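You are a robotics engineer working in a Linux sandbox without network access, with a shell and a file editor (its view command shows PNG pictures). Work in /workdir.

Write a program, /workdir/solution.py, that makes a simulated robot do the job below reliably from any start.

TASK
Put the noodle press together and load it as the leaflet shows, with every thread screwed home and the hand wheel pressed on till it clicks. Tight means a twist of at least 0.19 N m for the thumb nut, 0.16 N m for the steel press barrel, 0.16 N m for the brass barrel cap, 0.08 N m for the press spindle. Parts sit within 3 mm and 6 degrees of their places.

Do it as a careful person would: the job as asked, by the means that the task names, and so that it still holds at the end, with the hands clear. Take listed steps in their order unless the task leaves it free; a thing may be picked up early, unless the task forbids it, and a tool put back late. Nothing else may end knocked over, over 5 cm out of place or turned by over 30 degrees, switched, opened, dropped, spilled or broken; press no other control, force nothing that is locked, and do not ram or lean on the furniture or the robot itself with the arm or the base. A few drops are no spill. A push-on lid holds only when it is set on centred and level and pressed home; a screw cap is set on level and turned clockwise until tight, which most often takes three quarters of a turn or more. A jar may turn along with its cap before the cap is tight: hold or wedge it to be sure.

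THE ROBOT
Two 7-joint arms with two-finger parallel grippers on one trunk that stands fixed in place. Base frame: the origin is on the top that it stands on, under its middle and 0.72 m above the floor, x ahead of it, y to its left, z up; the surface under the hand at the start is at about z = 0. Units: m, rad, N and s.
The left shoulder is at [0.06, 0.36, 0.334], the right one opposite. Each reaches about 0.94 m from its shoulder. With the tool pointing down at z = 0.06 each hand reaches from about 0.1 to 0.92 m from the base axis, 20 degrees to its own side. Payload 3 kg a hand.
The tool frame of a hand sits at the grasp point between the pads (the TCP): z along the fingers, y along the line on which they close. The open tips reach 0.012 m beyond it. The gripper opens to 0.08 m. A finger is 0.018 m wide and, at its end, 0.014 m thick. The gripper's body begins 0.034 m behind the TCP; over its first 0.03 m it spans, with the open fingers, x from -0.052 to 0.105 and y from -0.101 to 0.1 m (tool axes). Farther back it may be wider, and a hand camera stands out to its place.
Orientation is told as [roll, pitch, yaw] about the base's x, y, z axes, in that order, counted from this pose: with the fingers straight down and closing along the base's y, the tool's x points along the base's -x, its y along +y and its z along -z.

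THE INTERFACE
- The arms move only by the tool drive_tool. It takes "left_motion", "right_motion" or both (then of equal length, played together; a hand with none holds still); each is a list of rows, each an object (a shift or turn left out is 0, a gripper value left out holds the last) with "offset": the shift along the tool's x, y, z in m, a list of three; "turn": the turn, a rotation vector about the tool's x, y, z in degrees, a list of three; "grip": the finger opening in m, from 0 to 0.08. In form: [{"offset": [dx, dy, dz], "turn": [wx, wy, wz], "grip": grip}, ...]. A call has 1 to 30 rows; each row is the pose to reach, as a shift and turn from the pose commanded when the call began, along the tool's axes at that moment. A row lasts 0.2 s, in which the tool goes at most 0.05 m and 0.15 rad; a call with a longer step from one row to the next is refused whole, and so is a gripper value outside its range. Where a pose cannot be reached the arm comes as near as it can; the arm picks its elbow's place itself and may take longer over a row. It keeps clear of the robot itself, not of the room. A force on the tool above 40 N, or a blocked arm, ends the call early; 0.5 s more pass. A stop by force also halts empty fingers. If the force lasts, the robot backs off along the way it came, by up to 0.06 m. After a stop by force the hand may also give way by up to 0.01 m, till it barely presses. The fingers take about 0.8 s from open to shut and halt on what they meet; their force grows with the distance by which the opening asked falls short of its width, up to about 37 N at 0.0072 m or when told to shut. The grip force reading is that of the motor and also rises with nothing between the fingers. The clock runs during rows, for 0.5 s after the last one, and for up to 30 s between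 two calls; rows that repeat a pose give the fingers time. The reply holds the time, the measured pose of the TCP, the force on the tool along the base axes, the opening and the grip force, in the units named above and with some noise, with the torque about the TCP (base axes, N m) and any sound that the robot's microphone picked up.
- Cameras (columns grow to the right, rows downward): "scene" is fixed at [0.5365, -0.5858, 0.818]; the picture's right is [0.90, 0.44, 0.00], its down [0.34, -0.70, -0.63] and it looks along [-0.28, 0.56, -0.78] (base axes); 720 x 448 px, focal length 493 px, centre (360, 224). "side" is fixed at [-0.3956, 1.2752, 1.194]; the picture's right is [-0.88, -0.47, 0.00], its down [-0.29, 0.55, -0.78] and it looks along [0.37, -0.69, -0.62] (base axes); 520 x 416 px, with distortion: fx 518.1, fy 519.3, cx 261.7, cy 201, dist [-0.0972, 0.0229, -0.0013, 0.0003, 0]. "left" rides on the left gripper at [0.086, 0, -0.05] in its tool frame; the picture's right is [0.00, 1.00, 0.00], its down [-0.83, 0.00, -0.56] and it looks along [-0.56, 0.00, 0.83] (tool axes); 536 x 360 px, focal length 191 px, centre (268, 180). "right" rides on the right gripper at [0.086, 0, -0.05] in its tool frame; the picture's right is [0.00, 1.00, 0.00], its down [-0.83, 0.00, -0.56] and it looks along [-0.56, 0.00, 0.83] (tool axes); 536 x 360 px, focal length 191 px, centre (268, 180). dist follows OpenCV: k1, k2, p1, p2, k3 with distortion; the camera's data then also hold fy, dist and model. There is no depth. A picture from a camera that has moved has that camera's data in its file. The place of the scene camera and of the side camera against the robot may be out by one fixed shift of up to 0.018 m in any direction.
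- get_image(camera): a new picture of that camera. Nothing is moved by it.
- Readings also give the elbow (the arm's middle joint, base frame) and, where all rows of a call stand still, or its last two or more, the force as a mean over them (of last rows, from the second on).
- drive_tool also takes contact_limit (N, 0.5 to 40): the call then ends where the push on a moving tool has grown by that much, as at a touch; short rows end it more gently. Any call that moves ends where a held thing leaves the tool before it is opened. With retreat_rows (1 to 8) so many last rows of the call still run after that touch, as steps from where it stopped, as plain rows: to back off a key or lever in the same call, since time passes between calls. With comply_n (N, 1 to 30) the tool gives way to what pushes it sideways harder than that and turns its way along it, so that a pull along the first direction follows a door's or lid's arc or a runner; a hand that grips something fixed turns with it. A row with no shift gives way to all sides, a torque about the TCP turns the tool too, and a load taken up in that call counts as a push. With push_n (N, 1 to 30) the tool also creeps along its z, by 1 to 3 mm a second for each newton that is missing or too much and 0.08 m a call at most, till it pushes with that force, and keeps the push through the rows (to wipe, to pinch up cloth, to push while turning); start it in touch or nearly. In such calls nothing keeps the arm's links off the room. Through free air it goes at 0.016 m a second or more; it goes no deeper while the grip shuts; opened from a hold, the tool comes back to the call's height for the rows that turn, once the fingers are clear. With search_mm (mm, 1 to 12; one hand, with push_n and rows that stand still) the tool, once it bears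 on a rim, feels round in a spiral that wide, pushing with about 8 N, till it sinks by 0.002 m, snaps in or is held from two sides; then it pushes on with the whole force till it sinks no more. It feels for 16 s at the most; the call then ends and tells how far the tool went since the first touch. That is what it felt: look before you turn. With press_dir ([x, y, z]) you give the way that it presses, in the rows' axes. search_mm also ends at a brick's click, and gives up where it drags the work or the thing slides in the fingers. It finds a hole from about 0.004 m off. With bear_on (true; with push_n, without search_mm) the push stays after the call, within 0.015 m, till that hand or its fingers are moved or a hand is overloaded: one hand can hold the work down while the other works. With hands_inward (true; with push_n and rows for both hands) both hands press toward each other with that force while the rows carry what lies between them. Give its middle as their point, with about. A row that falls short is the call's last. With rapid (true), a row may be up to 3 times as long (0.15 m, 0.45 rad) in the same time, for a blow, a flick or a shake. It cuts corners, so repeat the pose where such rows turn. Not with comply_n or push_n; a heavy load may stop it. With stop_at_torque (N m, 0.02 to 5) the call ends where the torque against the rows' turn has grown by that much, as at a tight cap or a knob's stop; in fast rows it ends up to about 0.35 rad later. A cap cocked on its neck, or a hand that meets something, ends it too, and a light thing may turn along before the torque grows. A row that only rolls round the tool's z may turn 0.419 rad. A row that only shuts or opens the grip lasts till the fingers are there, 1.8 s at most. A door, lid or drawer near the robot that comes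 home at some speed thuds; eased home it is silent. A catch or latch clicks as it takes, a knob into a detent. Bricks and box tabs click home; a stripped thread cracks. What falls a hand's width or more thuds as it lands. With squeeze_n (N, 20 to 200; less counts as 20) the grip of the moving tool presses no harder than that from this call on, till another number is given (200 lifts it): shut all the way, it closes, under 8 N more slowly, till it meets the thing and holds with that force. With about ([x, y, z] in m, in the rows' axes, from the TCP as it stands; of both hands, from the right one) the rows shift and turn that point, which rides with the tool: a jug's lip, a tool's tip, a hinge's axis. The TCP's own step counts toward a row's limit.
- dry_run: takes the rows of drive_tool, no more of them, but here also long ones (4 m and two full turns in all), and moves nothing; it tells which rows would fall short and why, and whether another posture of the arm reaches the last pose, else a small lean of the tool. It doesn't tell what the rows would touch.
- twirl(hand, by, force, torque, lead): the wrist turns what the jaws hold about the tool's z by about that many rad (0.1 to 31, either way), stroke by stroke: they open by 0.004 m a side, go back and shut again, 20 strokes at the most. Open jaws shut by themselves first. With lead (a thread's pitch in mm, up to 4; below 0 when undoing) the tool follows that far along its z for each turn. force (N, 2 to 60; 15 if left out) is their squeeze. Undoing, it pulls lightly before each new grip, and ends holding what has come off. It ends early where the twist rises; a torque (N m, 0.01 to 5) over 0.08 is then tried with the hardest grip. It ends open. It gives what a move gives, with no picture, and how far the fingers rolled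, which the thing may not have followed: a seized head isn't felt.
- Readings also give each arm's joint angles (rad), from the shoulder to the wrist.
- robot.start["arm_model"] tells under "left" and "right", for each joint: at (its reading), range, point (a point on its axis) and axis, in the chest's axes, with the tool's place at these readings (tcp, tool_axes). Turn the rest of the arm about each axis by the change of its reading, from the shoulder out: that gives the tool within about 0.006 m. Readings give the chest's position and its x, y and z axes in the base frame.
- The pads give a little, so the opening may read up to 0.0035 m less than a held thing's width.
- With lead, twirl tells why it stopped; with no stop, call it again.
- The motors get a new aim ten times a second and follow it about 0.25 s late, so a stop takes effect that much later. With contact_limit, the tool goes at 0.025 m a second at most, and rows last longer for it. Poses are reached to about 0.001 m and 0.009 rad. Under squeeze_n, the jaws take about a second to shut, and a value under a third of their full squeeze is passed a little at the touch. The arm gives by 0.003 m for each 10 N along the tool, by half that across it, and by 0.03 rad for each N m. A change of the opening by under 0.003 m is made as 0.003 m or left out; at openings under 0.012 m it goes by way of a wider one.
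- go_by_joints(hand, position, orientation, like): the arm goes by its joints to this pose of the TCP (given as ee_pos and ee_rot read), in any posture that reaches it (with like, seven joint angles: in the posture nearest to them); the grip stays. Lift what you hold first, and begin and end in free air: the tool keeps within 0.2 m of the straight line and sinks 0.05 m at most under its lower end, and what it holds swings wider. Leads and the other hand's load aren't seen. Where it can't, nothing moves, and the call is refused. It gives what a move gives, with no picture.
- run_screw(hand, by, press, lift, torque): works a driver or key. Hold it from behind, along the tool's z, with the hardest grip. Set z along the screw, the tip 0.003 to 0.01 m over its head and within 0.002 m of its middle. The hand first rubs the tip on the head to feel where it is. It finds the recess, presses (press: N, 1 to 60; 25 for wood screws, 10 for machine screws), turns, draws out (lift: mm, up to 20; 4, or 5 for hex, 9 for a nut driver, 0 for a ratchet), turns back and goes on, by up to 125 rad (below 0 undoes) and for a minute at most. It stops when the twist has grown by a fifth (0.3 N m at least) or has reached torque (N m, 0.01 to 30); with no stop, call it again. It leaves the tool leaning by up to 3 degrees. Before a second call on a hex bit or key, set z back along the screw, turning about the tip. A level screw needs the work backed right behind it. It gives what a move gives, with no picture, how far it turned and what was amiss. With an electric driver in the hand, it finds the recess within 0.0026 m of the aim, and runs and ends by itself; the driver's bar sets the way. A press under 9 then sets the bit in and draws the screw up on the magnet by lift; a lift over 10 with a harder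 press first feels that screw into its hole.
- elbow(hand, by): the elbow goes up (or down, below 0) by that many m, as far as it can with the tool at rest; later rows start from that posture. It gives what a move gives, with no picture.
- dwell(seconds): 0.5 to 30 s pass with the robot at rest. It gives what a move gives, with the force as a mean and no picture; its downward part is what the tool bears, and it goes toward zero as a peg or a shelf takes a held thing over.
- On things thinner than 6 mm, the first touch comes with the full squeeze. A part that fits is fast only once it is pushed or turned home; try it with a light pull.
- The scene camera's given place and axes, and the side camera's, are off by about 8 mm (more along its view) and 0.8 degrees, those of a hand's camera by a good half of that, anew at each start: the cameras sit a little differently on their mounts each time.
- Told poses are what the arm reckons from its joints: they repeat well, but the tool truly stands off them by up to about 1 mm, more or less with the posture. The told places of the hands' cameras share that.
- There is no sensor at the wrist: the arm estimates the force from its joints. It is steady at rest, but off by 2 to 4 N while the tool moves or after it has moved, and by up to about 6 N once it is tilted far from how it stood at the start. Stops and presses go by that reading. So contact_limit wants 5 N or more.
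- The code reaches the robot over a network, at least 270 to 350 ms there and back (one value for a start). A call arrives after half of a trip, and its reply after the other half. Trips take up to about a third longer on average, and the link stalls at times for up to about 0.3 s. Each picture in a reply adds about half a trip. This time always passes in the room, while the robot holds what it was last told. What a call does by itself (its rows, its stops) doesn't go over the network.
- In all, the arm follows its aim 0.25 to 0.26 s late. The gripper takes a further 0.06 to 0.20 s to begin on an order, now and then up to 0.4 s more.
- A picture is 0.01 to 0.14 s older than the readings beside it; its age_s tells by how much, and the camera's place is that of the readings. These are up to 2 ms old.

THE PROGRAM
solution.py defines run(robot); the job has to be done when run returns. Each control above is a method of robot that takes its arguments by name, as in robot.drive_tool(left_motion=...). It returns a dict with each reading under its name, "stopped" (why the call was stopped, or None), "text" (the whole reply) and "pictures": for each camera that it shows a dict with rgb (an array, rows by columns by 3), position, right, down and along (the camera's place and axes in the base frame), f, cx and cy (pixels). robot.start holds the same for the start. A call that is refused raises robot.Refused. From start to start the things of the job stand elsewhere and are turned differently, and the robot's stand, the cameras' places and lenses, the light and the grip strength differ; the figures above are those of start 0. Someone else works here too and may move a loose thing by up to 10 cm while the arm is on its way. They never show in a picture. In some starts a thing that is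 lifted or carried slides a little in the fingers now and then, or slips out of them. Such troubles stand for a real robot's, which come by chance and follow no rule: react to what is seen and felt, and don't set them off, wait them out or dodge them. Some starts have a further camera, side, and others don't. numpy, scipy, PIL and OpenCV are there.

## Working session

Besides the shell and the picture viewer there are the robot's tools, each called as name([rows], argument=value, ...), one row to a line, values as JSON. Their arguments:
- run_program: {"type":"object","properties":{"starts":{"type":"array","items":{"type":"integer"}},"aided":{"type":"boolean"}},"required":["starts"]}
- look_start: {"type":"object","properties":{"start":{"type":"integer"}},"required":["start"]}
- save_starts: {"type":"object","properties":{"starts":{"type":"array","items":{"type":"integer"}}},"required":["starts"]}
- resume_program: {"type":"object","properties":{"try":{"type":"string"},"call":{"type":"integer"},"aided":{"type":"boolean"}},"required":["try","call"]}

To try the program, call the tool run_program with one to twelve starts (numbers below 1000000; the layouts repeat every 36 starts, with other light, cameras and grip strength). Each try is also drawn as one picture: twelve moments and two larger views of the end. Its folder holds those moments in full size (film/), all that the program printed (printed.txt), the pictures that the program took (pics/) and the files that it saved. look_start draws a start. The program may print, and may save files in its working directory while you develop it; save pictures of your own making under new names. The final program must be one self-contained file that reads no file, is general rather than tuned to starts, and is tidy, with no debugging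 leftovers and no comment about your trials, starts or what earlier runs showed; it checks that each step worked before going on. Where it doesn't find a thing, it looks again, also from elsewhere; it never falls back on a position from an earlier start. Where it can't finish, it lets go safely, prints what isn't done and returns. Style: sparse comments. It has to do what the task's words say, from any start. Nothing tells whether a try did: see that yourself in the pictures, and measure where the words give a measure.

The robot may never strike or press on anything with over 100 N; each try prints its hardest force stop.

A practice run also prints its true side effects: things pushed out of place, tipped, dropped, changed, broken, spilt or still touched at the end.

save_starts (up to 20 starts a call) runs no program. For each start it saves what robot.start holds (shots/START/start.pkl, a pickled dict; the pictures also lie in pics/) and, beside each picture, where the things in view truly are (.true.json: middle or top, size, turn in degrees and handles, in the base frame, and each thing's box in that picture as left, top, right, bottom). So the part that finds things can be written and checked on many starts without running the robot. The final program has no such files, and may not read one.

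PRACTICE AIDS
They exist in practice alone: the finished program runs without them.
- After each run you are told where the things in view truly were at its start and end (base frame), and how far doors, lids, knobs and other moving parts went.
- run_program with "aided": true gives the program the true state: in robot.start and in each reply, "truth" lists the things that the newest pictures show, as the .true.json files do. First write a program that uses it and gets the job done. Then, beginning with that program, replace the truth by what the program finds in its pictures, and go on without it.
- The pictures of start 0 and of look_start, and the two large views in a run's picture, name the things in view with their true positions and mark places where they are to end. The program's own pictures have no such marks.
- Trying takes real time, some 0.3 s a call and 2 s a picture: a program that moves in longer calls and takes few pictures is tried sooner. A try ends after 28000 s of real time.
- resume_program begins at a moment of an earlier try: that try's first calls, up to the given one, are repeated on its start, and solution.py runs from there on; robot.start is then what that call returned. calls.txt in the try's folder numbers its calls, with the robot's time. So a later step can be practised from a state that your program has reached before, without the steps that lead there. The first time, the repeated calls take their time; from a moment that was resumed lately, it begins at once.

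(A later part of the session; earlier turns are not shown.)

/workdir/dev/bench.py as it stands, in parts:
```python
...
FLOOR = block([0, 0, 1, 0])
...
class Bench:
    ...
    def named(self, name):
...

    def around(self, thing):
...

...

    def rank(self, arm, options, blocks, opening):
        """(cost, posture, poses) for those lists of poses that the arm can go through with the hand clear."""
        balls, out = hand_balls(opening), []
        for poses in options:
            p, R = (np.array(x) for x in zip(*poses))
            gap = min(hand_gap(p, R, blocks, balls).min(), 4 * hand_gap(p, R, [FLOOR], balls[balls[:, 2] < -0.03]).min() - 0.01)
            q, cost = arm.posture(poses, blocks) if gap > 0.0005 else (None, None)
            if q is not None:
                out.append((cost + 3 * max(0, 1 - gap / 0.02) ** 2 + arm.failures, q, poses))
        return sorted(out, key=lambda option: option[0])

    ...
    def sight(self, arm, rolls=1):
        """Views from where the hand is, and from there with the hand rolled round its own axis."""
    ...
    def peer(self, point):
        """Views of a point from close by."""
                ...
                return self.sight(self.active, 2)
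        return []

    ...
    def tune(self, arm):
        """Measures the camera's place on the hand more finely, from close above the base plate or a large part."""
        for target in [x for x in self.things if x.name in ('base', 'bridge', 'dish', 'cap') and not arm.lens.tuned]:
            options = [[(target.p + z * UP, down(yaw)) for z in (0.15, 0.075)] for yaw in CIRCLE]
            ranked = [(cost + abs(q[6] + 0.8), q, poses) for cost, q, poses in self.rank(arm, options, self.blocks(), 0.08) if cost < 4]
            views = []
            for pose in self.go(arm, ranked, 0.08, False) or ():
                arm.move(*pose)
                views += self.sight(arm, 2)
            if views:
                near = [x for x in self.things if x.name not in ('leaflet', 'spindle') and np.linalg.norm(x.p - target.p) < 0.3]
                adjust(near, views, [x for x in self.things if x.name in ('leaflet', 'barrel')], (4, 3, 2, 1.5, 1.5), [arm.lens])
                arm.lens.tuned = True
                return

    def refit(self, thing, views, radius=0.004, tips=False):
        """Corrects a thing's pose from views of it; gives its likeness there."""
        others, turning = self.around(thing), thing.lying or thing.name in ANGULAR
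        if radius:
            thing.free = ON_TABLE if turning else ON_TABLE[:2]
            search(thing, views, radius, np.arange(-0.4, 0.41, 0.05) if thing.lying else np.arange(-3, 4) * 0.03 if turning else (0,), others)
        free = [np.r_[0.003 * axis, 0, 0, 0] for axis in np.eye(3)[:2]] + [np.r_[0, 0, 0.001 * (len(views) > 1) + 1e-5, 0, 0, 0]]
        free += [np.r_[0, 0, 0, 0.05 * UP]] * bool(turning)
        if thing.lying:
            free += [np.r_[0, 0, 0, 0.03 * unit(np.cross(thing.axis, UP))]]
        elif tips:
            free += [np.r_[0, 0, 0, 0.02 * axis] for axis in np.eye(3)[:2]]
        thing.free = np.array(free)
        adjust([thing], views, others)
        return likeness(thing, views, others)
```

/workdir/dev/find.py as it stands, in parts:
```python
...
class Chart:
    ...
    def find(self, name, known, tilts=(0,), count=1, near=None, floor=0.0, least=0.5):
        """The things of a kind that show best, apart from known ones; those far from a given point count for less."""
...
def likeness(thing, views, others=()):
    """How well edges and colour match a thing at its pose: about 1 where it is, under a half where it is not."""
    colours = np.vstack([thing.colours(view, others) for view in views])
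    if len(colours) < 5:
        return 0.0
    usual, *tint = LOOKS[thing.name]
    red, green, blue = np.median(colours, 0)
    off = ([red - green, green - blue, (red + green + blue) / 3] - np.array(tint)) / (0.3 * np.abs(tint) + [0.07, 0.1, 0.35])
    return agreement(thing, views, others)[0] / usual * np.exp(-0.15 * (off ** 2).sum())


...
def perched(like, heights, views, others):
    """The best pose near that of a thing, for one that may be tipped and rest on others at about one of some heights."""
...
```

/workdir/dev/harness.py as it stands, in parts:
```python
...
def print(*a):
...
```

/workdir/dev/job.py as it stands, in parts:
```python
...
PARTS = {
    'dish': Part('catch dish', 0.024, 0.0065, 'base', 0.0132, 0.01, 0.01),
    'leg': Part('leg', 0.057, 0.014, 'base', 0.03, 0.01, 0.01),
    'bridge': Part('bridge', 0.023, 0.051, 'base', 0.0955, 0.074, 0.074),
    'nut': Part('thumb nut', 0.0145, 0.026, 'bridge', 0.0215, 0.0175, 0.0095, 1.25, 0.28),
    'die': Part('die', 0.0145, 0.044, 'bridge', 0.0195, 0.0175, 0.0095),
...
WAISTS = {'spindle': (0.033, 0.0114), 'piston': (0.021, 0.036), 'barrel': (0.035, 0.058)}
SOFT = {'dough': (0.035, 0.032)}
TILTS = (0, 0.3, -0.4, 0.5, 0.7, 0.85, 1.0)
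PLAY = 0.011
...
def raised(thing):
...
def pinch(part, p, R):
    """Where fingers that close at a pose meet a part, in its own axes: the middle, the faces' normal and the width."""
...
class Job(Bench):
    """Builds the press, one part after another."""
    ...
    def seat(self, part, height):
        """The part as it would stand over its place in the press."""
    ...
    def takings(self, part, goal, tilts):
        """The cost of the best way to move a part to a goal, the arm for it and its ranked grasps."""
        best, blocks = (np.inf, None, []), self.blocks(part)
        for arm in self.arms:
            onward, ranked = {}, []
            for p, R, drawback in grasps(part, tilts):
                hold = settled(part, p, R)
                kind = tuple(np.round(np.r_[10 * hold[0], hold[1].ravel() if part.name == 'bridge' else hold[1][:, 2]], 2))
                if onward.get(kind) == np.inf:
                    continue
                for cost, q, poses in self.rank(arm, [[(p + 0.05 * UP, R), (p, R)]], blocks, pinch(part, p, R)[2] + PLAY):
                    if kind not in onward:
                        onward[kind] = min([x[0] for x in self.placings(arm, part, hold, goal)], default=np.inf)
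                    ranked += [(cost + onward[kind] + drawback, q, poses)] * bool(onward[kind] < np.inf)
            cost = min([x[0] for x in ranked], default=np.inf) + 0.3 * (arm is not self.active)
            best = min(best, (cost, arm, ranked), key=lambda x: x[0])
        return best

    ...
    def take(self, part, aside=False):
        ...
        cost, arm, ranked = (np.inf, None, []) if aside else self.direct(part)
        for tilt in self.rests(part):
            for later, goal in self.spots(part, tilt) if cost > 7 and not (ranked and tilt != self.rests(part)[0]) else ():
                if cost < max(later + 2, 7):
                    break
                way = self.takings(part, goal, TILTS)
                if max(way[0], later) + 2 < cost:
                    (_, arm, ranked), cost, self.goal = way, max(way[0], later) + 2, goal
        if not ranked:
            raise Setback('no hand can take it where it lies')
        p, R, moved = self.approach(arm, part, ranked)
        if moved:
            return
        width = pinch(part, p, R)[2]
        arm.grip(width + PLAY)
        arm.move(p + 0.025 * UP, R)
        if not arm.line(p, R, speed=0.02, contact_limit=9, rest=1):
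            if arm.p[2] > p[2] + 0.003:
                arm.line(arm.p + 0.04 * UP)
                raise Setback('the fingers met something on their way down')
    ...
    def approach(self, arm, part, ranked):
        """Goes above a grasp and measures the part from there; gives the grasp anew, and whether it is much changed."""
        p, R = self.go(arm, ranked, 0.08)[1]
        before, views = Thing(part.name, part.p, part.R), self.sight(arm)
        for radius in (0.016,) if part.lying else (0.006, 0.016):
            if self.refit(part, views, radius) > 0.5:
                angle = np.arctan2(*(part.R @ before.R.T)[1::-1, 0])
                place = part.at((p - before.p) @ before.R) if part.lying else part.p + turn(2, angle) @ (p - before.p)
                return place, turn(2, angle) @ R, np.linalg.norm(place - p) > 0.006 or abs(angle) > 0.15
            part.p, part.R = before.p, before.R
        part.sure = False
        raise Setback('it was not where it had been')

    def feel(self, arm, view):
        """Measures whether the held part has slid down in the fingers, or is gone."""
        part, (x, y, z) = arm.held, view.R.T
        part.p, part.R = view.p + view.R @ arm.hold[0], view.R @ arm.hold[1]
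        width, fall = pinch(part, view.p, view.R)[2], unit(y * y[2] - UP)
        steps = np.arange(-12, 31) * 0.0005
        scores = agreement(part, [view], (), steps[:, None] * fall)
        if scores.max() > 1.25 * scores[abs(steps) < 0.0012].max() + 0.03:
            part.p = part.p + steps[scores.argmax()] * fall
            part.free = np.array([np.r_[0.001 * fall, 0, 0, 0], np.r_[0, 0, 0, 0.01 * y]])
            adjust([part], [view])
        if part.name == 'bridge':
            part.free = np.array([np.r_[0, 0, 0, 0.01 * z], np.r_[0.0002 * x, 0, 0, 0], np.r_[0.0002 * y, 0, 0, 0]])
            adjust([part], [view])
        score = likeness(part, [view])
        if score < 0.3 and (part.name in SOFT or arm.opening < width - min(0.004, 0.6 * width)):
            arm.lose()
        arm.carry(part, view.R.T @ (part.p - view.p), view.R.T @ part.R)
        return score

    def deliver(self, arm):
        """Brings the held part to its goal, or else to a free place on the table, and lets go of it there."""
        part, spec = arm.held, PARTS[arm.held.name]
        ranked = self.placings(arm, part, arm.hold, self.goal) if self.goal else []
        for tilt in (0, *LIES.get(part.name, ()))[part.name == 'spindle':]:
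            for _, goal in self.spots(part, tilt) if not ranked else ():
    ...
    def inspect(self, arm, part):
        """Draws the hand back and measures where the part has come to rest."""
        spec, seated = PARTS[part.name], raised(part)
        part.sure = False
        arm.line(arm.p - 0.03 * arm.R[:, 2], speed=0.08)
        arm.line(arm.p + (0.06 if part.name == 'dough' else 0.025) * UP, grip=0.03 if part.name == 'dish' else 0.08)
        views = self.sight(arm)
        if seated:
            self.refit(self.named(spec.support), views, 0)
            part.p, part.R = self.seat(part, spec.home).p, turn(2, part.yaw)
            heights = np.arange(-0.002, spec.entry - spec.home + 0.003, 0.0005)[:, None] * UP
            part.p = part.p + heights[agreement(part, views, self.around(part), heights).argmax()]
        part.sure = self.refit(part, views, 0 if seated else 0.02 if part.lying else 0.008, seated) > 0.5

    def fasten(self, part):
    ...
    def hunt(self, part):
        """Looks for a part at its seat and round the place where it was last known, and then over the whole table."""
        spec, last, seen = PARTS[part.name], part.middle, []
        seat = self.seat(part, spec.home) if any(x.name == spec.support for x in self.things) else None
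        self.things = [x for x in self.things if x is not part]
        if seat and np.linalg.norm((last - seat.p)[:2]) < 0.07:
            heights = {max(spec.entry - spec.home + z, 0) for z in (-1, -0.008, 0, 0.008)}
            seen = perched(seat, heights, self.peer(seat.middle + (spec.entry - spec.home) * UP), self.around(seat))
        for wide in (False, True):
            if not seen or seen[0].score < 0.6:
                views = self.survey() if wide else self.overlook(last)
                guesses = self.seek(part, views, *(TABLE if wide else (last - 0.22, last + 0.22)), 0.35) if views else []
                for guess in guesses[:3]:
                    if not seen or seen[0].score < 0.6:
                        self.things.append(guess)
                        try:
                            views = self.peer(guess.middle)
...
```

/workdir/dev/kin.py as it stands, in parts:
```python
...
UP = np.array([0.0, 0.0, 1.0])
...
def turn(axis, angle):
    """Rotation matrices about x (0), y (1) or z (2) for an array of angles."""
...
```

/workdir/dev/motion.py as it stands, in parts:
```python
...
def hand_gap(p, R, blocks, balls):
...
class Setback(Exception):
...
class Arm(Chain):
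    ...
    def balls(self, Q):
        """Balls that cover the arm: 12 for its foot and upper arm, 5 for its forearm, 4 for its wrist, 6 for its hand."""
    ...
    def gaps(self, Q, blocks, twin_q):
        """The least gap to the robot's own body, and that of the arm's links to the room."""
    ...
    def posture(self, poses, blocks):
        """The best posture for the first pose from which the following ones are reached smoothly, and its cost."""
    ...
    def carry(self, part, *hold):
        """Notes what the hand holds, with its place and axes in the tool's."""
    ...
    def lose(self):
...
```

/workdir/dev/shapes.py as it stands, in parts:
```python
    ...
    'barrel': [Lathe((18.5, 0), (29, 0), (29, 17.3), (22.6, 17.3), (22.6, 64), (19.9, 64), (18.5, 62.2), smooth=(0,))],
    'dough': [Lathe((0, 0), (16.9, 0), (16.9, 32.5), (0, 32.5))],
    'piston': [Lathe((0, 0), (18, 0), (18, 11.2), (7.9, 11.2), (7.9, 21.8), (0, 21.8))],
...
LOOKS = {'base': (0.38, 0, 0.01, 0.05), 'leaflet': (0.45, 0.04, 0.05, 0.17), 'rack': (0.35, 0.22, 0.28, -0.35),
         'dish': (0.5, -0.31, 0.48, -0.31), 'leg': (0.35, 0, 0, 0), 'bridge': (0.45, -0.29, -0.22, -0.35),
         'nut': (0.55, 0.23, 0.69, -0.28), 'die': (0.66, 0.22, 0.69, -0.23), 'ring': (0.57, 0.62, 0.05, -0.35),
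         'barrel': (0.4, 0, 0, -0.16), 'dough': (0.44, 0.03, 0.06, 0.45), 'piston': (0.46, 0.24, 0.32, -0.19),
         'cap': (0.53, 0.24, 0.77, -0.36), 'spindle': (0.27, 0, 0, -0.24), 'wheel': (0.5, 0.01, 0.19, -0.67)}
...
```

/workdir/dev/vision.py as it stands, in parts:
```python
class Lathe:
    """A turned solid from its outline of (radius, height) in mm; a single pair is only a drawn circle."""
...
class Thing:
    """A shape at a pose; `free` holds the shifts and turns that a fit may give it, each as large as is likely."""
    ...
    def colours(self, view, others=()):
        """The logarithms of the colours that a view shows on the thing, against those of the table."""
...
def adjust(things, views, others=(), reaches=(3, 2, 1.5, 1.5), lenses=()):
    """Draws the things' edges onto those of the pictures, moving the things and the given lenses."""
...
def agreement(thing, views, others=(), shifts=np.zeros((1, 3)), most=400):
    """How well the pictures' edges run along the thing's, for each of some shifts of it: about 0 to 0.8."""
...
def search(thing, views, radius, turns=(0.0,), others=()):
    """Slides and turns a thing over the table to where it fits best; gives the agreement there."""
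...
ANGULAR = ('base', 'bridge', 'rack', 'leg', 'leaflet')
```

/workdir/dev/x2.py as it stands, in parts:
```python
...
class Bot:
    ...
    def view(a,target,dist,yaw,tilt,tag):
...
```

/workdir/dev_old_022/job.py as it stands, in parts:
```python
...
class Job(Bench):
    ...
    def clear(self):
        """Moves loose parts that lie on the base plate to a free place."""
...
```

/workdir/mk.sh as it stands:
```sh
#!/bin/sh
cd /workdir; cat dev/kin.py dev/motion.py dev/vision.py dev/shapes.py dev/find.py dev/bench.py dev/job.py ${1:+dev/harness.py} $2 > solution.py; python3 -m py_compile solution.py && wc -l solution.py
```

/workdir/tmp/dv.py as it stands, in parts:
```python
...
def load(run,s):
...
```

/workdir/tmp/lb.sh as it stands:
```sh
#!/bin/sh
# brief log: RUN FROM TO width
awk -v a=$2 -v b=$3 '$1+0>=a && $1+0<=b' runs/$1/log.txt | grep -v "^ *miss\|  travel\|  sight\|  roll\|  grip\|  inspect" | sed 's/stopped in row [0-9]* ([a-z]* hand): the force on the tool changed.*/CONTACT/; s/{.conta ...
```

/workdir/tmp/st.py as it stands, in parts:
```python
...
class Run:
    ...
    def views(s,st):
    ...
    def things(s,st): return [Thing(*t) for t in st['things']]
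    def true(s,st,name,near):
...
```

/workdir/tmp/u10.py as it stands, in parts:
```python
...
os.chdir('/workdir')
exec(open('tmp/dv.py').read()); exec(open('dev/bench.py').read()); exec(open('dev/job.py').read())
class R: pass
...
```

View /workdir/tmp/a.png

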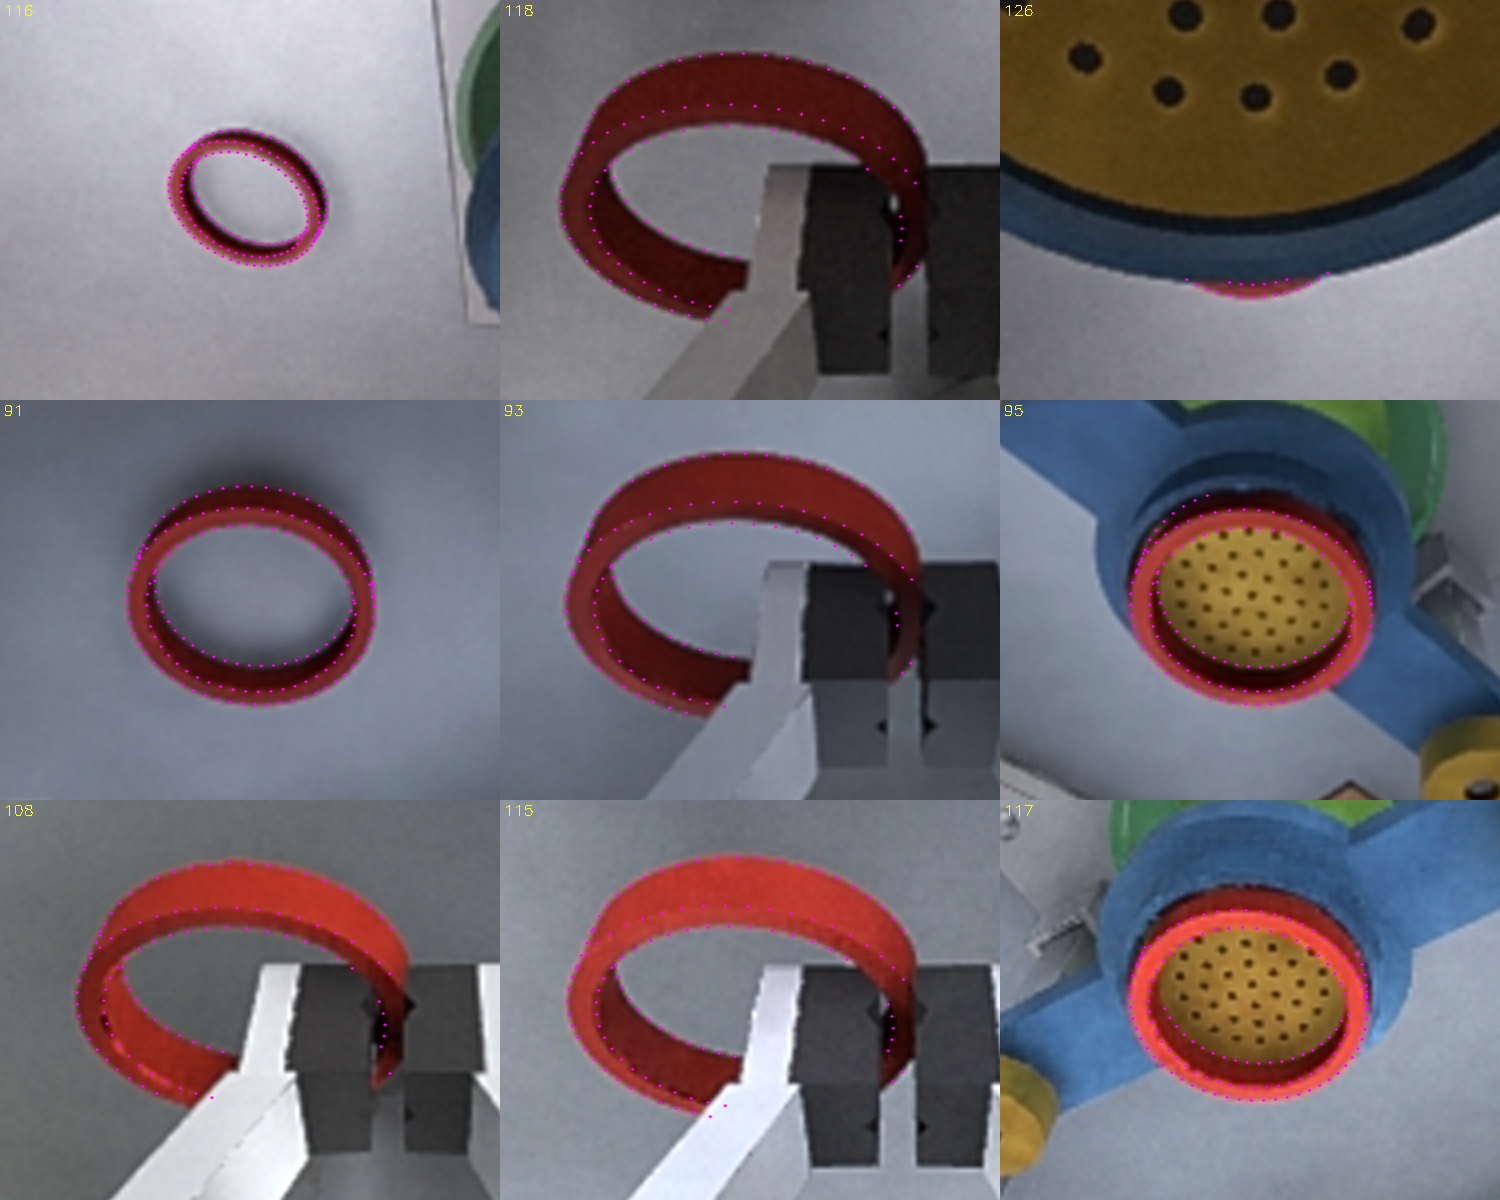

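```bash
cd /workdir; python3 - <<'E'
s=open('dev/shapes.py').read()
s=s.replace("'dough': [Lathe((0, 0), (16.9, 0), (16.9, 32.5), (0, 32.5))],","'dough': [Lathe((0, 0), (15, 0), (16.8, 2.5), (16.8, 31.3), (14.7, 34), (0, 34), smooth=(1, 3))],")
open('dev/shapes.py','w').write(s)
E
cat > tmp/v4.py <<'E'
exec(open('/workdir/tmp/st.py').read())
import collections
D=collections.defaultdict(list)
for run in sorted(glob.glob('runs/'+sys.argv[1]+'*')):
    r=Run(run[5:])
    for st in r.S:
        w=st['tag'].split()
        if w[0]=='feel': name=[a['held'] for a in st['arms'].values() if a['held']][0]
        elif w[0]=='refit': name=w[1]
        else: continue
        if name=='base' or (len(sys.argv)>2 and name not in sys.argv[2]): continue
        if name=='bridge' and len(D[name,w[0],'up'])>25: continue
        V=r.views(st); T=r.things(st)
        c=[x for x in T if x.name==name]
        if not c or not V: continue
        near=V[0].p
        tr=r.true(st,name,near+V[0].R[:,2]*0.04)
        if not tr or tr['tilt']>6: continue
        t0=min(c,key=lambda x:np.linalg.norm(x.middle-tr['centre']))
        t=Thing(name,np.r_[tr['centre'][:2],tr['foot_top_z'][0]],turn(2,np.radians(tr['yaw'])) if name in ANGULAR else np.eye(3))
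        oth=[x for x in T if x is not t0 and np.linalg.norm(x.middle-t.middle)<0.15] if w[0]=='refit' else []
        t.free=np.diag([0.002,0.002,0.001,0,0,0])[:3]; adjust([t],V,oth)
        col=np.vstack([t.colours(v,oth) for v in V])
        if len(col)<5: continue
        R_,G_,B_=np.median(col,0)
        D[name,w[0],'up' if t.p[2]>0.008 else 'table'].append([agreement(t,V,oth)[0],R_-G_,G_-B_,(R_+G_+B_)/3,likeness(t,V,oth)])
for k in sorted(D):
    a=np.array(D[k])
    if len(a): print('%-28s n%3d'%(' '.join(k),len(a)),' | '.join('%5.2f %5.2f %5.2f'%tuple(np.percentile(a[:,i],[0,50,100])) for i in range(5)),LOOKS[k[0]])
E
OMP_NUM_THREADS=1 timeout 570 python3 tmp/v4.py 024
```

```text
barrel feel up               n 10  0.49  0.55  0.59 | -0.02  0.00  0.02 | -0.02 -0.00  0.05 | -0.42 -0.21 -0.09 |  1.22  1.35  1.45 (0.4, 0, 0, -0.16)
barrel refit table           n  5  0.48  0.51  0.52 | -0.02 -0.00  0.02 | -0.01  0.01  0.02 | -0.31 -0.30 -0.26 |  1.18  1.25  1.27 (0.4, 0, 0, -0.16)
barrel refit up              n 26  0.45  0.54  0.59 | -0.03  0.00  0.02 | -0.04 -0.01  0.02 | -0.32 -0.20 -0.05 |  1.10  1.35  1.45 (0.4, 0, 0, -0.16)
bridge feel up               n 13  0.13  0.46  0.48 | -0.41 -0.33 -0.24 | -0.25 -0.23 -0.20 | -1.06 -0.78 -0.47 |  0.27  0.79  0.97 (0.45, -0.29, -0.22, -0.35)
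bridge refit table           n  2  0.59  0.60  0.60 | -0.36 -0.34 -0.32 | -0.25 -0.25 -0.25 | -0.63 -0.50 -0.36 |  1.25  1.26  1.27 (0.45, -0.29, -0.22, -0.35)
bridge refit up              n 26  0.33  0.48  0.54 | -0.36 -0.31 -0.21 | -0.28 -0.24 -0.16 | -0.69 -0.50 -0.35 |  0.70  1.01  1.17 (0.45, -0.29, -0.22, -0.35)
die feel up                  n 16  0.03  0.65  0.83 |  0.19  0.23  0.26 |  0.60  0.77  0.80 | -0.80 -0.54 -0.12 |  0.04  0.94  1.20 (0.66, 0.22, 0.69, -0.23)
die refit table              n 12  0.69  0.76  0.81 |  0.21  0.24  0.26 |  0.68  0.77  0.80 | -0.73 -0.35 -0.26 |  0.90  1.10  1.19 (0.66, 0.22, 0.69, -0.23)
die refit up                 n  6  0.75  0.79  0.82 |  0.20  0.23  0.26 |  0.71  0.74  0.79 | -0.45 -0.29 -0.17 |  1.13  1.17  1.21 (0.66, 0.22, 0.69, -0.23)
dish feel up                 n 11  0.16  0.52  0.58 | -0.48 -0.38 -0.22 |  0.42  0.59  0.68 | -0.57 -0.37 -0.29 |  0.32  0.92  1.13 (0.5, -0.31, 0.48, -0.31)
dish refit table             n  6  0.55  0.61  0.62 | -0.47 -0.42 -0.33 |  0.45  0.58  0.61 | -0.57 -0.47 -0.17 |  0.91  1.10  1.17 (0.5, -0.31, 0.48, -0.31)
dish refit up                n  8  0.54  0.59  0.62 | -0.42 -0.36 -0.33 |  0.51  0.56  0.60 | -0.50 -0.35 -0.32 |  1.01  1.11  1.19 (0.5, -0.31, 0.48, -0.31)
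dough feel table             n  1  0.56  0.56  0.56 |  0.04  0.04  0.04 |  0.08  0.08  0.08 |  0.18  0.18  0.18 |  1.20  1.20  1.20 (0.44, 0.03, 0.06, 0.45)
dough feel up                n 18  0.20  0.46  0.57 |  0.00  0.04  0.07 |  0.05  0.07  0.12 | -1.02  0.04  0.37 |  0.11  0.86  1.15 (0.44, 0.03, 0.06, 0.45)
dough refit table            n 13  0.46  0.52  0.56 |  0.02  0.04  0.05 |  0.05  0.08  0.09 |  0.12  0.37  0.57 |  0.97  1.17  1.27 (0.44, 0.03, 0.06, 0.45)
dough refit up               n  4  0.50  0.54  0.61 |  0.02  0.03  0.05 |  0.02  0.06  0.08 | -0.55 -0.44 -0.37 |  0.58  0.75  0.86 (0.44, 0.03, 0.06, 0.45)
leg feel up                  n 24  0.28  0.42  0.53 | -0.03  0.01  0.06 | -0.07  0.01  0.09 | -0.65 -0.43 -0.04 |  0.60  0.89  1.36 (0.35, 0, 0, 0)
leg refit table              n 21  0.29  0.34  0.38 | -0.01  0.02  0.06 | -0.02  0.01  0.07 | -0.33 -0.17 -0.03 |  0.77  0.91  1.04 (0.35, 0, 0, 0)
leg refit up                 n 12  0.30  0.35  0.40 | -0.03  0.01  0.02 | -0.02  0.01  0.07 | -0.26 -0.13  0.02 |  0.79  0.97  1.12 (0.35, 0, 0, 0)
nut feel up                  n 26  0.49  0.64  0.68 |  0.20  0.24  0.29 |  0.37  0.73  0.85 | -0.98 -0.50 -0.16 |  0.74  1.06  1.20 (0.55, 0.23, 0.69, -0.28)
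nut refit table              n 16  0.64  0.69  0.72 |  0.23  0.25  0.27 |  0.70  0.77  0.86 | -0.73 -0.50 -0.34 |  1.05  1.18  1.26 (0.55, 0.23, 0.69, -0.28)
nut refit up                 n 62  0.59  0.65  0.72 |  0.18  0.25  0.30 |  0.51  0.75  0.86 | -0.65 -0.41 -0.18 |  1.00  1.14  1.28 (0.55, 0.23, 0.69, -0.28)
ring feel up                 n 12  0.14  0.58  0.63 |  0.89  1.02  1.13 |  0.14  0.19  0.26 | -1.17 -0.71 -0.56 |  0.10  0.47  0.56 (0.57, 0.62, 0.05, -0.35)
ring refit table             n 11  0.66  0.73  0.76 |  0.85  0.93  0.97 |  0.10  0.16  0.22 | -1.05 -0.70 -0.41 |  0.63  0.76  0.95 (0.57, 0.62, 0.05, -0.35)
ring refit up                n  5  0.64  0.68  0.72 |  0.93  0.98  1.08 |  0.18  0.20  0.22 | -0.79 -0.59 -0.44 |  0.56  0.62  0.79 (0.57, 0.62, 0.05, -0.35)
```

```bash
cd /workdir; grep " feel " runs/024*/log.txt | awk '{s=$5+0; m=$0; if (s<0.62 && $0 !~ /ring|dough/) print}' | cut -c6-220; echo; grep " feel " runs/024*/log.txt | grep -v "moved \[ *-\?0\.[0-9]\? *-\?0\.[0-9]\? *-\?0\.[0-9]\?\]" | grep -v dough| cut -c6-220; echo; grep -c CONTACT <(for r in runs/024*; do tmp/lb.sh ${r#runs/} 0 9999; done); tmp/lb.sh 024_start21 120 200 | grep -v "refit.*base" | cut -c1-150 | tail -32
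```

```text
024_start0/log.txt: 423  836.5 feel 0.51 moved [ 0. -0. -0.] [ 0.  0. -0.] nut p[378.7 337.8  44.4] yaw 0.1 tilt 0.2 TRUE c[377. 338.  53.] foot 45 yaw -34.0 tilt 0 view 86
024_start0/log.txt: 432  848.2 feel 0.58 moved [-0.  0. -0.] [-0.  0.  0.] nut p[315.6 117.  126. ] yaw -0.3 tilt 0.4 TRUE c[315. 117. 134.] foot 126 yaw -34.0 tilt 0 view 87
024_start1/log.txt: 149  248.2 feel 0.55 moved [ 0. -0.  0.] [ 0.  0. -0.] dish p[316.3 101.4  43.7] yaw -164.8 tilt 0.3 TRUE c[317. 102.  54.] foot 41 yaw -124.0 tilt 1 view 31
024_start1/log.txt: 177  291.5 feel 0.54 moved [-0. -0. -0.] [0. 0. 0.] leg p[432.5 300.   49. ] yaw 89.5 tilt 0.1 TRUE c[432. 299.  93.] foot 50 yaw -90.0 tilt 0 view 36
024_start21/log.txt: 558 1257.0 feel 0.55 moved [-0.  0.  0.] [ 0. -0.  0.] die p[122.7 -30.7  45. ] yaw 0.1 tilt 0.1 TRUE c[124. -31.  49.] foot 45 yaw -164.0 tilt 0 view 112
024_start26/log.txt: 453 1089.0 feel 0.53 moved [-0.  0. -0.] [ 0. -0. -0.] die p[ 383.  -158.4   43.9] yaw -0.0 tilt 0.2 TRUE c[ 383. -158.   49.] foot 45 yaw 15.0 tilt 0 view 88
024_start30/log.txt: 527 1140.7 feel 0.59 moved [-0. -0.  0.] [-0.  0.  0.] die p[314.2   0.2 124.6] yaw 44.8 tilt 0.3 TRUE c[315.   0. 128.] foot 124 yaw 118.0 tilt 0 view 102
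024_start4/log.txt: 139  233.2 feel 0.57 moved [-0. -0.  0.] [-0.  0. -0.] dish p[160.4  88.4  44.4] yaw -0.0 tilt 0.1 TRUE c[160.  87.  55.] foot 44 yaw -45.0 tilt 1 view 30
024_start4/log.txt: 145  239.5 feel 0.48 moved [-0.  0. -0.] [ 0. -0.  0.] dish p[313.8   1.5  43.8] yaw 15.2 tilt 0.2 TRUE c[314.   0.  54.] foot 42 yaw -30.0 tilt 1 view 31
024_start4/log.txt: 170  274.6 feel 0.60 moved [-0.  0. -0.] [0. 0. 0.] dish p[314.4   0.9  54.4] yaw 15.5 tilt 0.2 TRUE c[315.  -1.  65.] foot 53 yaw -31.0 tilt 1 view 36
024_start4/log.txt: 202  316.8 feel 0.58 moved [-0. -0.  0.] [ 0. -0.  0.] leg p[421.5 218.3  49.6] yaw 92.3 tilt 0.1 TRUE c[423. 217.  93.] foot 50 yaw -88.0 tilt 0 view 42
024_start4/log.txt: 210  327.8 feel 0.58 moved [-0.  0. -0.] [-0. -0.  0.] leg p[315.6 -67.1  60. ] yaw 90.7 tilt 0.3 TRUE c[316. -68. 104.] foot 60 yaw -89.0 tilt 1 view 43
024_start4/log.txt: 511 1143.3 feel 0.33 moved [-0.  0. -0.] [-0.  0.  0.] die p[440.9  60.3  44.5] yaw -75.0 tilt 0.0 TRUE c[441.  60.  50.] foot 46 yaw 123.0 tilt 0 view 100
024_start4/log.txt: 521 1157.6 feel 0.40 moved [-0.  0. -0.] [-0.  0. -0.] die p[315.7   0.2 124.3] yaw -104.6 tilt 0.2 TRUE c[316.   0. 129.] foot 125 yaw 93.0 tilt 1 view 101

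024_start0/log.txt: 273  415.7 feel 1.04 moved [-0.1 -0.1  0. ] [ 0.   0.  -0.1] bridge p[131.6  44.3  45.6] yaw 65.6 tilt 0.1 TRUE c[131.  44.  55.] foot 45 yaw 65.0 tilt 0 view 56
024_start0/log.txt: 282  426.6 feel 0.94 moved [ 0.1 -0.   0. ] [-0. -0. -0.] bridge p[315.4  49.9 125.4] yaw 89.8 tilt 0.4 TRUE c[314.  50. 135.] foot 124 yaw 90.0 tilt 0 view 57
024_start1/log.txt: 252  404.2 feel 0.69 moved [ 0.2 -0.   0. ] [ 0.   0.  -0.2] bridge p[427.2  77.6  46.5] yaw 87.3 tilt 0.2 TRUE c[427.  78.  55.] foot 45 yaw -93.0 tilt 0 view 50
024_start1/log.txt: 262  416.3 feel 0.89 moved [-0.  -0.1 -0. ] [-0.   0.   0.1] bridge p[314.  100.4 125.4] yaw 89.8 tilt 0.3 TRUE c[314. 101. 135.] foot 125 yaw -90.0 tilt 0 view 51
024_start21/log.txt: 288  443.6 feel 0.67 moved [-0.  -0.2  0. ] [ 0.  -0.  -0.1] bridge p[423.7  20.8  45.6] yaw 71.3 tilt 0.0 TRUE c[425.  20.  55.] foot 45 yaw -109.0 tilt 0 view 61
024_start21/log.txt: 333  511.0 feel 0.70 moved [ 0.1 -0.2  0. ] [-0.   0.  -0.1] bridge p[409.1  24.9  46. ] yaw 72.2 tilt 0.1 TRUE c[411.  24.  55.] foot 45 yaw -108.0 tilt 0 view 71
024_start21/log.txt: 343  523.1 feel 0.81 moved [ 0.2 -0.   0. ] [-0.   0.  -0.1] bridge p[313.3   0.4 124.9] yaw 89.8 tilt 0.5 TRUE c[315.  -1. 134.] foot 123 yaw -89.0 tilt 0 view 72
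024_start26/log.txt: 259  423.5 feel 0.80 moved [-0.1 -0.2 -0. ] [ 0.   0.  -0.2] bridge p[423.4  -7.4  44.8] yaw 92.0 tilt 0.1 TRUE c[423.  -6.  54.] foot 44 yaw -88.0 tilt 0 view 52
024_start26/log.txt: 269  436.6 feel 0.95 moved [-0.  -0.1 -0. ] [0. 0. 0.] bridge p[314.3  -0.6 126.6] yaw 89.2 tilt 0.5 TRUE c[314.   0. 136.] foot 125 yaw -91.0 tilt 1 view 53
024_start30/log.txt: 237  359.2 feel 0.84 moved [-0.   0.1  0. ] [ 0.  -0.  -0.1] bridge p[432.4 -20.7  45.8] yaw 86.6 tilt 0.1 TRUE c[433. -20.  55.] foot 45 yaw -94.0 tilt 0 view 49
024_start30/log.txt: 247  371.4 feel 0.88 moved [-0.1  0.   0. ] [ 0. -0. -0.] bridge p[313.6  -0.  126.2] yaw 90.1 tilt 0.3 TRUE c[315.   1. 135.] foot 125 yaw -90.0 tilt 0 view 50
024_start4/log.txt: 285  441.8 feel 0.73 moved [-0.2 -0.1  0. ] [0.  0.  0.1] bridge p[426.5  24.1  45.5] yaw 102.4 tilt 0.2 TRUE c[426.  24.  55.] foot 45 yaw 102.0 tilt 0 view 58
024_start4/log.txt: 294  453.3 feel 0.95 moved [-0.2  0.  -0. ] [0.  0.  0.1] bridge p[317.    0.4 125. ] yaw 90.0 tilt 0.3 TRUE c[316.   0. 134.] foot 124 yaw 90.0 tilt 0 view 59

36
 125  205.4 === BUILD ('dish', 0) cpu 39
 125  205.4 TAKE dish p[300.8 160.    0. ] yaw 0.0 tilt 0.0 TRUE c[302. 159.  11.] foot 0 yaw 171.0 tilt 0 {}
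 134  221.7 refit 1.17 dish p[300.2 159.4  -0.1] yaw 0.0 tilt 0.0 TRUE c[302. 159.  11.] foot 0 yaw 171.0 tilt 0 
 136  223.4    take l [338.6 137.5  49.1] [20.  0. 60.] F [1.3 1.4 0.5] open 17.9 0N 
 137  224.4    take l [338.5 137.5  23.9] [20.  0. 60.] F [ 1.1 -0.9  0.4] open 17.9 0N 
 139  228.3    take l [338.4 137.7  69. ] [20.  0. 60.] F [ 0.2  0.3 -0.8] open 6.1 34N 
 140  229.9 feel 1.09 moved [0. 0. 0.] [ 0. -0.  0.] dish p[302.  158.6  40.2] yaw 0.2 tilt 6.9 TRUE c[302. 159.  51.] foot 33 yaw 171.0 tilt 7 view 3
 140  229.9 took with left goal dish p[313.4   0.5  10. ] yaw 89.7 tilt 0.0 TRUE c[302. 159.  51.] foo hold [-0.3 28.4 41.1]
 140  229.9 DELIVER left
 146  236.1 feel 0.99 moved [-0.  0.  0.] [-0. -0.  0.] dish p[314.6   0.9  44.1] yaw -15.5 tilt 0.2 TRUE c[316.   0.  55.] foot 43 yaw 156.0 tilt 0 v
 147  236.1    deliver l [346.1 -31.   41.1] [27.  0. 45.] F [ 0.6 -1.2 -1. ] open 6.1 34N 
 148  238.2    deliver l [346.6 -32.1  33.7] [27.  0. 45.] F [-0.3 -1.6  2.1] open 6.1 34N 
 157  251.4 refit 1.16 dish p[314.2  -0.5   9.7] yaw -15.3 tilt 0.2 TRUE c[316.  -1.  21.] foot 10 yaw 156.0 tilt 0 
 157  251.4 === BUILD ('leg', -1) cpu 40
 157  251.4 TAKE leg p[418.2 197.3   5. ] yaw 62.9 tilt 0.0 TRUE c[415. 200.  48.] foot 5 yaw -90.0 tilt 0 {}
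 167  267.8 refit 0.45 leg p[414.  198.2   5. ] yaw 67.0 tilt 0.0 TRUE c[415. 200.  48.] foot 5 yaw -90.0 tilt 0 
 167  267.8 refit 0.50 leg p[411.6 199.2   4.3] yaw 67.8 tilt 0.0 TRUE c[415. 200.  48.] foot 5 yaw -90.0 tilt 0 
 167  267.8 take: replan
 167  267.8 TAKE leg p[411.6 199.2   4.3] yaw 67.8 tilt 0.0 TRUE c[415. 200.  48.] foot 5 yaw -90.0 tilt 0 {}
 175  276.7 refit 0.61 leg p[412.1 199.    3.9] yaw 72.3 tilt 0.0 TRUE c[415. 200.  48.] foot 5 yaw -90.0 tilt 0 
 177  278.2    take l [413.1 197.8  85.9] [   0.   -0. -108.] F [ 0.6 -0.2  0. ] open 24.5 0N 
 178  279.2    take l [413.6 199.1  60.6] [   0.   -0. -108.] F [ 0.7 -1.6  1.7] open 24.5 0N 
 180  282.8    take l [413.3 199.4 105.9] [   0.   -0. -108.] F [1.5 0.3 0.1] open 14.1 34N 
 181  284.4 feel 0.69 moved [0. 0. 0.] [0. 0. 0.] leg p[411.7 199.   49.2] yaw 72.1 tilt 0.1 TRUE c[413. 199.  93.] foot 50 yaw -108.0 tilt 0 view 38
 181  284.4 took with left goal leg p[313.6 -67.7   9.2] yaw 89.8 tilt 0.0 TRUE c[413. 199.  93.] foot hold [-0.4 -0.  56.8]
 181  284.4 DELIVER left
 189  296.0 feel 0.97 moved [-0.  0.  0.] [ 0. -0.  0.] leg p[314.4 -68.3  59.6] yaw 0.1 tilt 0.1 TRUE c[316. -69. 104.] foot 61 yaw 180.0 tilt 0 view
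 190  296.0    insert l [315.9 -67.4  88.1] [ -0.  -0. 180.] F [ 2.3 -0.4 -0.2] open 14.1 34N 
 191  297.8    insert l [315.7 -67.9  65.9] [ -0.   0. 179.] F [-0.8  0.3  0.9] open 14.1 34N CONTACT
 200  312.8 refit 1.06 leg p[313.2 -68.3   9.6] yaw -0.4 tilt 0.8 TRUE c[315. -68.  53.] foot 10 yaw 179.0 tilt 0 
 200  312.8 === BUILD ('leg', 1) cpu 42
 200  312.8 TAKE leg p[416.7 243.7   5. ] yaw 87.6 tilt 0.0 TRUE c[421. 248.  48.] foot 5 yaw -100.0 tilt 0 {}
```

```bash
cd /workdir; python3 - <<'E'
def sub(f,a,b):
    s=open(f).read(); assert s.count(a)==1,(f,a,s.count(a)); open(f,'w').write(s.replace(a,b))
sub('dev/shapes.py',"'ring': (0.57, 0.62, 0.05, -0.35)","'ring': (0.6, 0.82, 0.12, -0.55)")
sub('dev/shapes.py',"'dough': (0.44, 0.03, 0.06, 0.45)","'dough': (0.46, 0.035, 0.07, 0.4)")
sub('dev/find.py',"""    off = ([red - green, green - blue, (red + green + blue) / 3] - np.array(tint)) / (0.3 * np.abs(tint) + [0.07, 0.1, 0.35])
""","""    spread = 0.3 * np.abs(tint) + [0.07, 0.1, 0.8 if thing.p[2] > 0.03 else 0.35]
    off = ([red - green, green - blue, (red + green + blue) / 3] - np.array(tint)) / spread
""")
sub('dev/bench.py',"""                near = [x for x in self.things if x.name not in ('leaflet', 'spindle') and np.linalg.norm(x.p - target.p) < 0.3]
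                adjust(near, views, [x for x in self.things if x.name in ('leaflet', 'barrel')], (4, 3, 2, 1.5, 1.5), [arm.lens])
""","""                near = [x for x in self.things if x.name not in ('leaflet', 'leg', 'spindle') and np.linalg.norm(x.p - target.p) < 0.3]
                adjust(near, views, [x for x in self.things if x.name in ('leaflet', 'leg', 'barrel')], (4, 3, 2, 1.5, 1.5), [arm.lens])
""")
sub('dev/bench.py',"""            search(thing, views, radius, np.arange(-0.4, 0.41, 0.05) if thing.lying else np.arange(-3, 4) * 0.03 if turning else (0,), others)
""","""            turns = np.arange(-8, 9) * 0.05 if radius > 0.01 else np.arange(-3, 4) * 0.03
            search(thing, views, radius, turns if turning else (0,), others)
""")
sub('dev/bench.py',"""    def rank(self, arm, options, blocks, opening):
        \"\"\"(cost, posture, poses) for those lists of poses that the arm can go through with the hand clear.\"\"\"
""","""    def rank(self, arm, options, blocks, opening, graze=0.0):
        \"\"\"(cost, posture, poses) for those lists of poses that the arm can go through with the hand clear, or all but at the last.\"\"\"
""")
sub('dev/bench.py',"""            gap = min(hand_gap(p, R, blocks, balls).min(), 4 * hand_gap(p, R, [FLOOR], balls[balls[:, 2] < -0.03]).min() - 0.01)
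            q, cost = arm.posture(poses, blocks) if gap > 0.0005 else (None, None)
            if q is not None:
                out.append((cost + 3 * max(0, 1 - gap / 0.02) ** 2 + arm.failures, q, poses))
""","""            gaps = np.minimum(hand_gap(p, R, blocks, balls), 4 * hand_gap(p, R, [FLOOR], balls[balls[:, 2] < -0.03]) - 0.01)
            q, cost = arm.posture(poses, blocks) if gaps[0] > 0.0005 and gaps[-1] > 0.0005 - graze else (None, None)
            if q is not None:
                out.append((cost + 3 * max(0, 1 - gaps.min() / 0.02) ** 2 + 3000 * max(0, 0.0005 - gaps[-1]) + arm.failures, q, poses))
""")
sub('dev/job.py',"pinch(part, p, R)[2] + PLAY):\n                    if kind","pinch(part, p, R)[2] + PLAY, 0.003):\n                    if kind")
sub('dev/job.py',"SOFT = {'dough': (0.035, 0.032)}","SOFT = {'dough': (0.035, 0.0307)}")
sub('dev/job.py',"""        before, views = Thing(part.name, part.p, part.R), self.sight(arm)
        for radius in (0.016,) if part.lying else (0.006, 0.016):
            if self.refit(part, views, radius) > 0.5:
""","""        before, views = Thing(part.name, part.p, part.R), self.sight(arm)
        for radius, least in ((0.006, 0.75), (0.016, 0.5))[int(part.lying):]:
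            if self.refit(part, views, radius) > least:
""")
sub('dev/job.py',"""        steps = np.arange(-12, 31) * 0.0005
""","""        steps = np.arange(-4, 31) * 0.0005
""")
sub('dev/job.py',"""        score = likeness(part, [view])
        if score < 0.3 and (part.name in SOFT or arm.opening < width - min(0.004, 0.6 * width)):
            arm.lose()
        arm.carry(part, view.R.T @ (part.p - view.p), view.R.T @ part.R)
        return score
""","""        arm.carry(part, view.R.T @ (part.p - view.p), view.R.T @ part.R)
        part.free = np.diag([0.002, 0.002, 0.001, 0, 0, 0])[:3]
        adjust([part], [view])
        score = likeness(part, [view])
        if score < 0.55 and (part.name in SOFT or arm.opening < width - min(0.004, 0.6 * width)):
            arm.lose()
        return score
""")
sub('dev/job.py',"""        if seated:
            self.refit(self.named(spec.support), views, 0)
            part.p, part.R = self.seat(part, spec.home).p, turn(2, part.yaw)
            heights = np.arange(-0.002, spec.entry - spec.home + 0.003, 0.0005)[:, None] * UP
            part.p = part.p + heights[agreement(part, views, self.around(part), heights).argmax()]
        part.sure = self.refit(part, views, 0 if seated else 0.02 if part.lying else 0.008, seated) > 0.5
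""","""        part.sure = (self.gauge(part, views) if seated else self.refit(part, views, 0.02 if part.lying else 0.008)) > 0.5

    def gauge(self, part, views):
        \"\"\"Measures how deep a part sits in its seat; gives its likeness there.\"\"\"
        spec = PARTS[part.name]
        self.refit(self.named(spec.support), views, 0)
        part.p, part.R = self.seat(part, spec.home).p, turn(2, part.yaw)
        heights = np.arange(-0.002, spec.entry - spec.home + 0.003, 0.0005)[:, None] * UP
        part.p = part.p + heights[agreement(part, views, self.around(part), heights).argmax()]
        return self.refit(part, views, 0, True)
""")
sub('dev/job.py',"""        spec, seated = PARTS[part.name], raised(part)
        part.sure = False
""","""        seated, part.sure = raised(part), False
""")
sub('dev/job.py',"""            heights = {max(spec.entry - spec.home + z, 0) for z in (-1, -0.008, 0, 0.008)}
            seen = perched(seat, heights, self.peer(seat.middle + (spec.entry - spec.home) * UP), self.around(seat))
""","""            views, guess = self.peer(seat.middle + (spec.entry - spec.home) * UP), Thing(part.name, seat.p, seat.R)
            guess.score = self.gauge(guess, views) if views else 0
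            heights = {max(spec.entry - spec.home + z, 0) for z in (-1, -0.008, 0, 0.008)}
            seen = [guess] if guess.score > 0.75 else perched(seat, heights, views, self.around(seat))
""")
sub('dev/job.py',"""        if not ranked:
            raise Setback('no hand can take it where it lies')
""","""        if not ranked:
            part.sure = False
            raise Setback('no hand can take it where it lies')
""")
E
cat > tmp/v5.py <<'E'
exec(open('/workdir/tmp/st.py').read()); exec(open('dev/bench.py').read()); exec(open('dev/job.py').read())
def mkjob(r,st):
    class R: pass
    x=R(); x.start=pickle.load(open('shots/0/start.pkl','rb')); j=Job(x); j.things=r.things(st); j.last=dict(x.start); return j
if __name__=='__main__' and len(sys.argv)>1:
  for run in sorted(glob.glob('runs/'+sys.argv[1]+'*')):
    r=Run(run[5:])
    for st in r.S:
        if st['tag']=='feel':
            side,a=[(k,a) for k,a in st['arms'].items() if a['held']][0]
            if a['held'] not in sys.argv[2]: continue
            j=mkjob(r,st); arm=[x for x in j.arms if x.side==side][0]; v=r.views(st)[0]
            part=[x for x in j.things if x.name==a['held']][0]; j.last[side+'_opening']=v.open; arm.carry(part,*a['hold']); h=arm.hold
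            tr=r.true(st,part.name,v.p); arm.lose=lambda: print('LOST',end=' ')
            if part.name=='dough' and h[0][2]<0.031: arm.carry(part,np.r_[h[0][:2],0.033],h[1]); h=arm.hold
            s=j.feel(arm,v); print(run[9:],v.n,part.name,'%.2f'%s,(arm.hold[0]-h[0])*1000,'true dz',np.round((tr['foot_top_z'][0]-(v.p+v.R@arm.hold[0])[2])*1000,1) if tr else None)
        if st['tag'] in('refit barrel',) and 'dough' in sys.argv[2] and len(st['views'])>1:
            j=mkjob(r,st); V=r.views(st)
            if not raised(j.named('barrel')) or V[0].open<0.07: continue
            d=j.named('dough'); tr=r.true(st,'dough',j.named('barrel').p); inside=tr and tr['foot_top_z'][0]>0.08
            s=j.gauge(d,V); print(run[9:],'   gauge',[v.n for v in V],'inside' if inside else 'empty','%.2f'%s,d.p*1000)
E
OMP_NUM_THREADS=1 timeout 570 python3 tmp/v5.py 024 dough
```

```text
start0    gauge [131, 132] empty 0.04 [317.44  50.32 123.37]
start0    gauge [133, 134] empty 0.02 [316.7   50.24 119.19]
start0    gauge [135, 136] empty 0.01 [316.26  50.58 118.49]
start0    gauge [137, 138] empty 0.02 [316.77  51.34 118.98]
start0 143 dough 1.03 [-0.  0.  0.] true dz -0.0
start0 144 dough 1.25 [-0.74 -0.   -1.7 ] true dz -0.5
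start0 149 dough 1.00 [-0.  0. -0.] true dz 1.0
start0 150 dough 0.94 [ 0. -0. -0.] true dz -0.9
start0    gauge [152, 153] inside 1.12 [316.8   50.37  91.61]
start1    gauge [102, 103] empty 0.01 [316.32 101.07 123.09]
start1    gauge [104, 105] empty 0.03 [316.17 101.02 118.57]
start1    gauge [106, 107] empty 0.02 [316.68 101.63 118.59]
start1    gauge [108, 109] empty 0.01 [316.22 101.16 118.43]
start1 112 dough 1.07 [-0. -0.  0.] true dz 1.0
start1 113 dough 0.81 [-0.  0. -0.] true dz 0.7
start1 118 dough 0.99 [-0.  0. -0.] true dz 1.1
start1 119 dough 0.86 [ 0. -0. -0.] true dz 0.5
start1    gauge [121, 122] inside 1.08 [316.27 100.56  90.85]
start21    gauge [146, 147] empty 0.01 [313.49   0.75 122.97]
start21    gauge [148, 149] empty 0.02 [312.69   0.18 118.09]
start21    gauge [150, 151] empty 0.03 [314.07   0.89 118.86]
start21 154 dough 1.05 [0. 0. 0.] true dz 0.5
start21 155 dough 1.01 [ 0. -0.  0.] true dz -1.1
start21    gauge [157, 158] inside 0.87 [313.46   0.49  91.06]
start26    gauge [104, 105] empty 0.02 [315.29   1.13 123.27]
start26    gauge [106, 107] empty 0.01 [315.52  -0.09 118.48]
start26    gauge [108, 109] empty 0.02 [315.23   0.14 118.78]
LOST start26 112 dough 0.22 [-0.    0.   10.09] true dz -33.8
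start26 122 dough 0.94 [-0.   -0.   -1.57] true dz 0.1
start26 123 dough 0.88 [-0.  0.  0.] true dz 0.6
start26 128 dough 0.78 [-0.   -0.   -1.92] true dz -0.2
start26 129 dough 0.77 [ 0. -0.  0.] true dz 0.2
LOST start26 136 dough 0.22 [-0. -0. -0.] true dz -90.8
LOST start26 137 dough 0.13 [-0. -0. -0.] true dz -88.4
start4    gauge [124, 125] empty 0.00 [315.25  -0.14 122.72]
start4    gauge [126, 127] empty 0.00 [314.63   0.04 121.64]
start4    gauge [128, 129] empty 0.00 [314.79  -0.16 118.52]
start4    gauge [130, 131] empty 0.00 [314.95  -0.06 118.26]
start4 134 dough 1.13 [ 0.  0. -0.] true dz 0.7
start4 135 dough 1.04 [ 0.  0. -0.] true dz -1.5
start4    gauge [137, 138] inside 1.07 [314.31   0.07  92.74]
```

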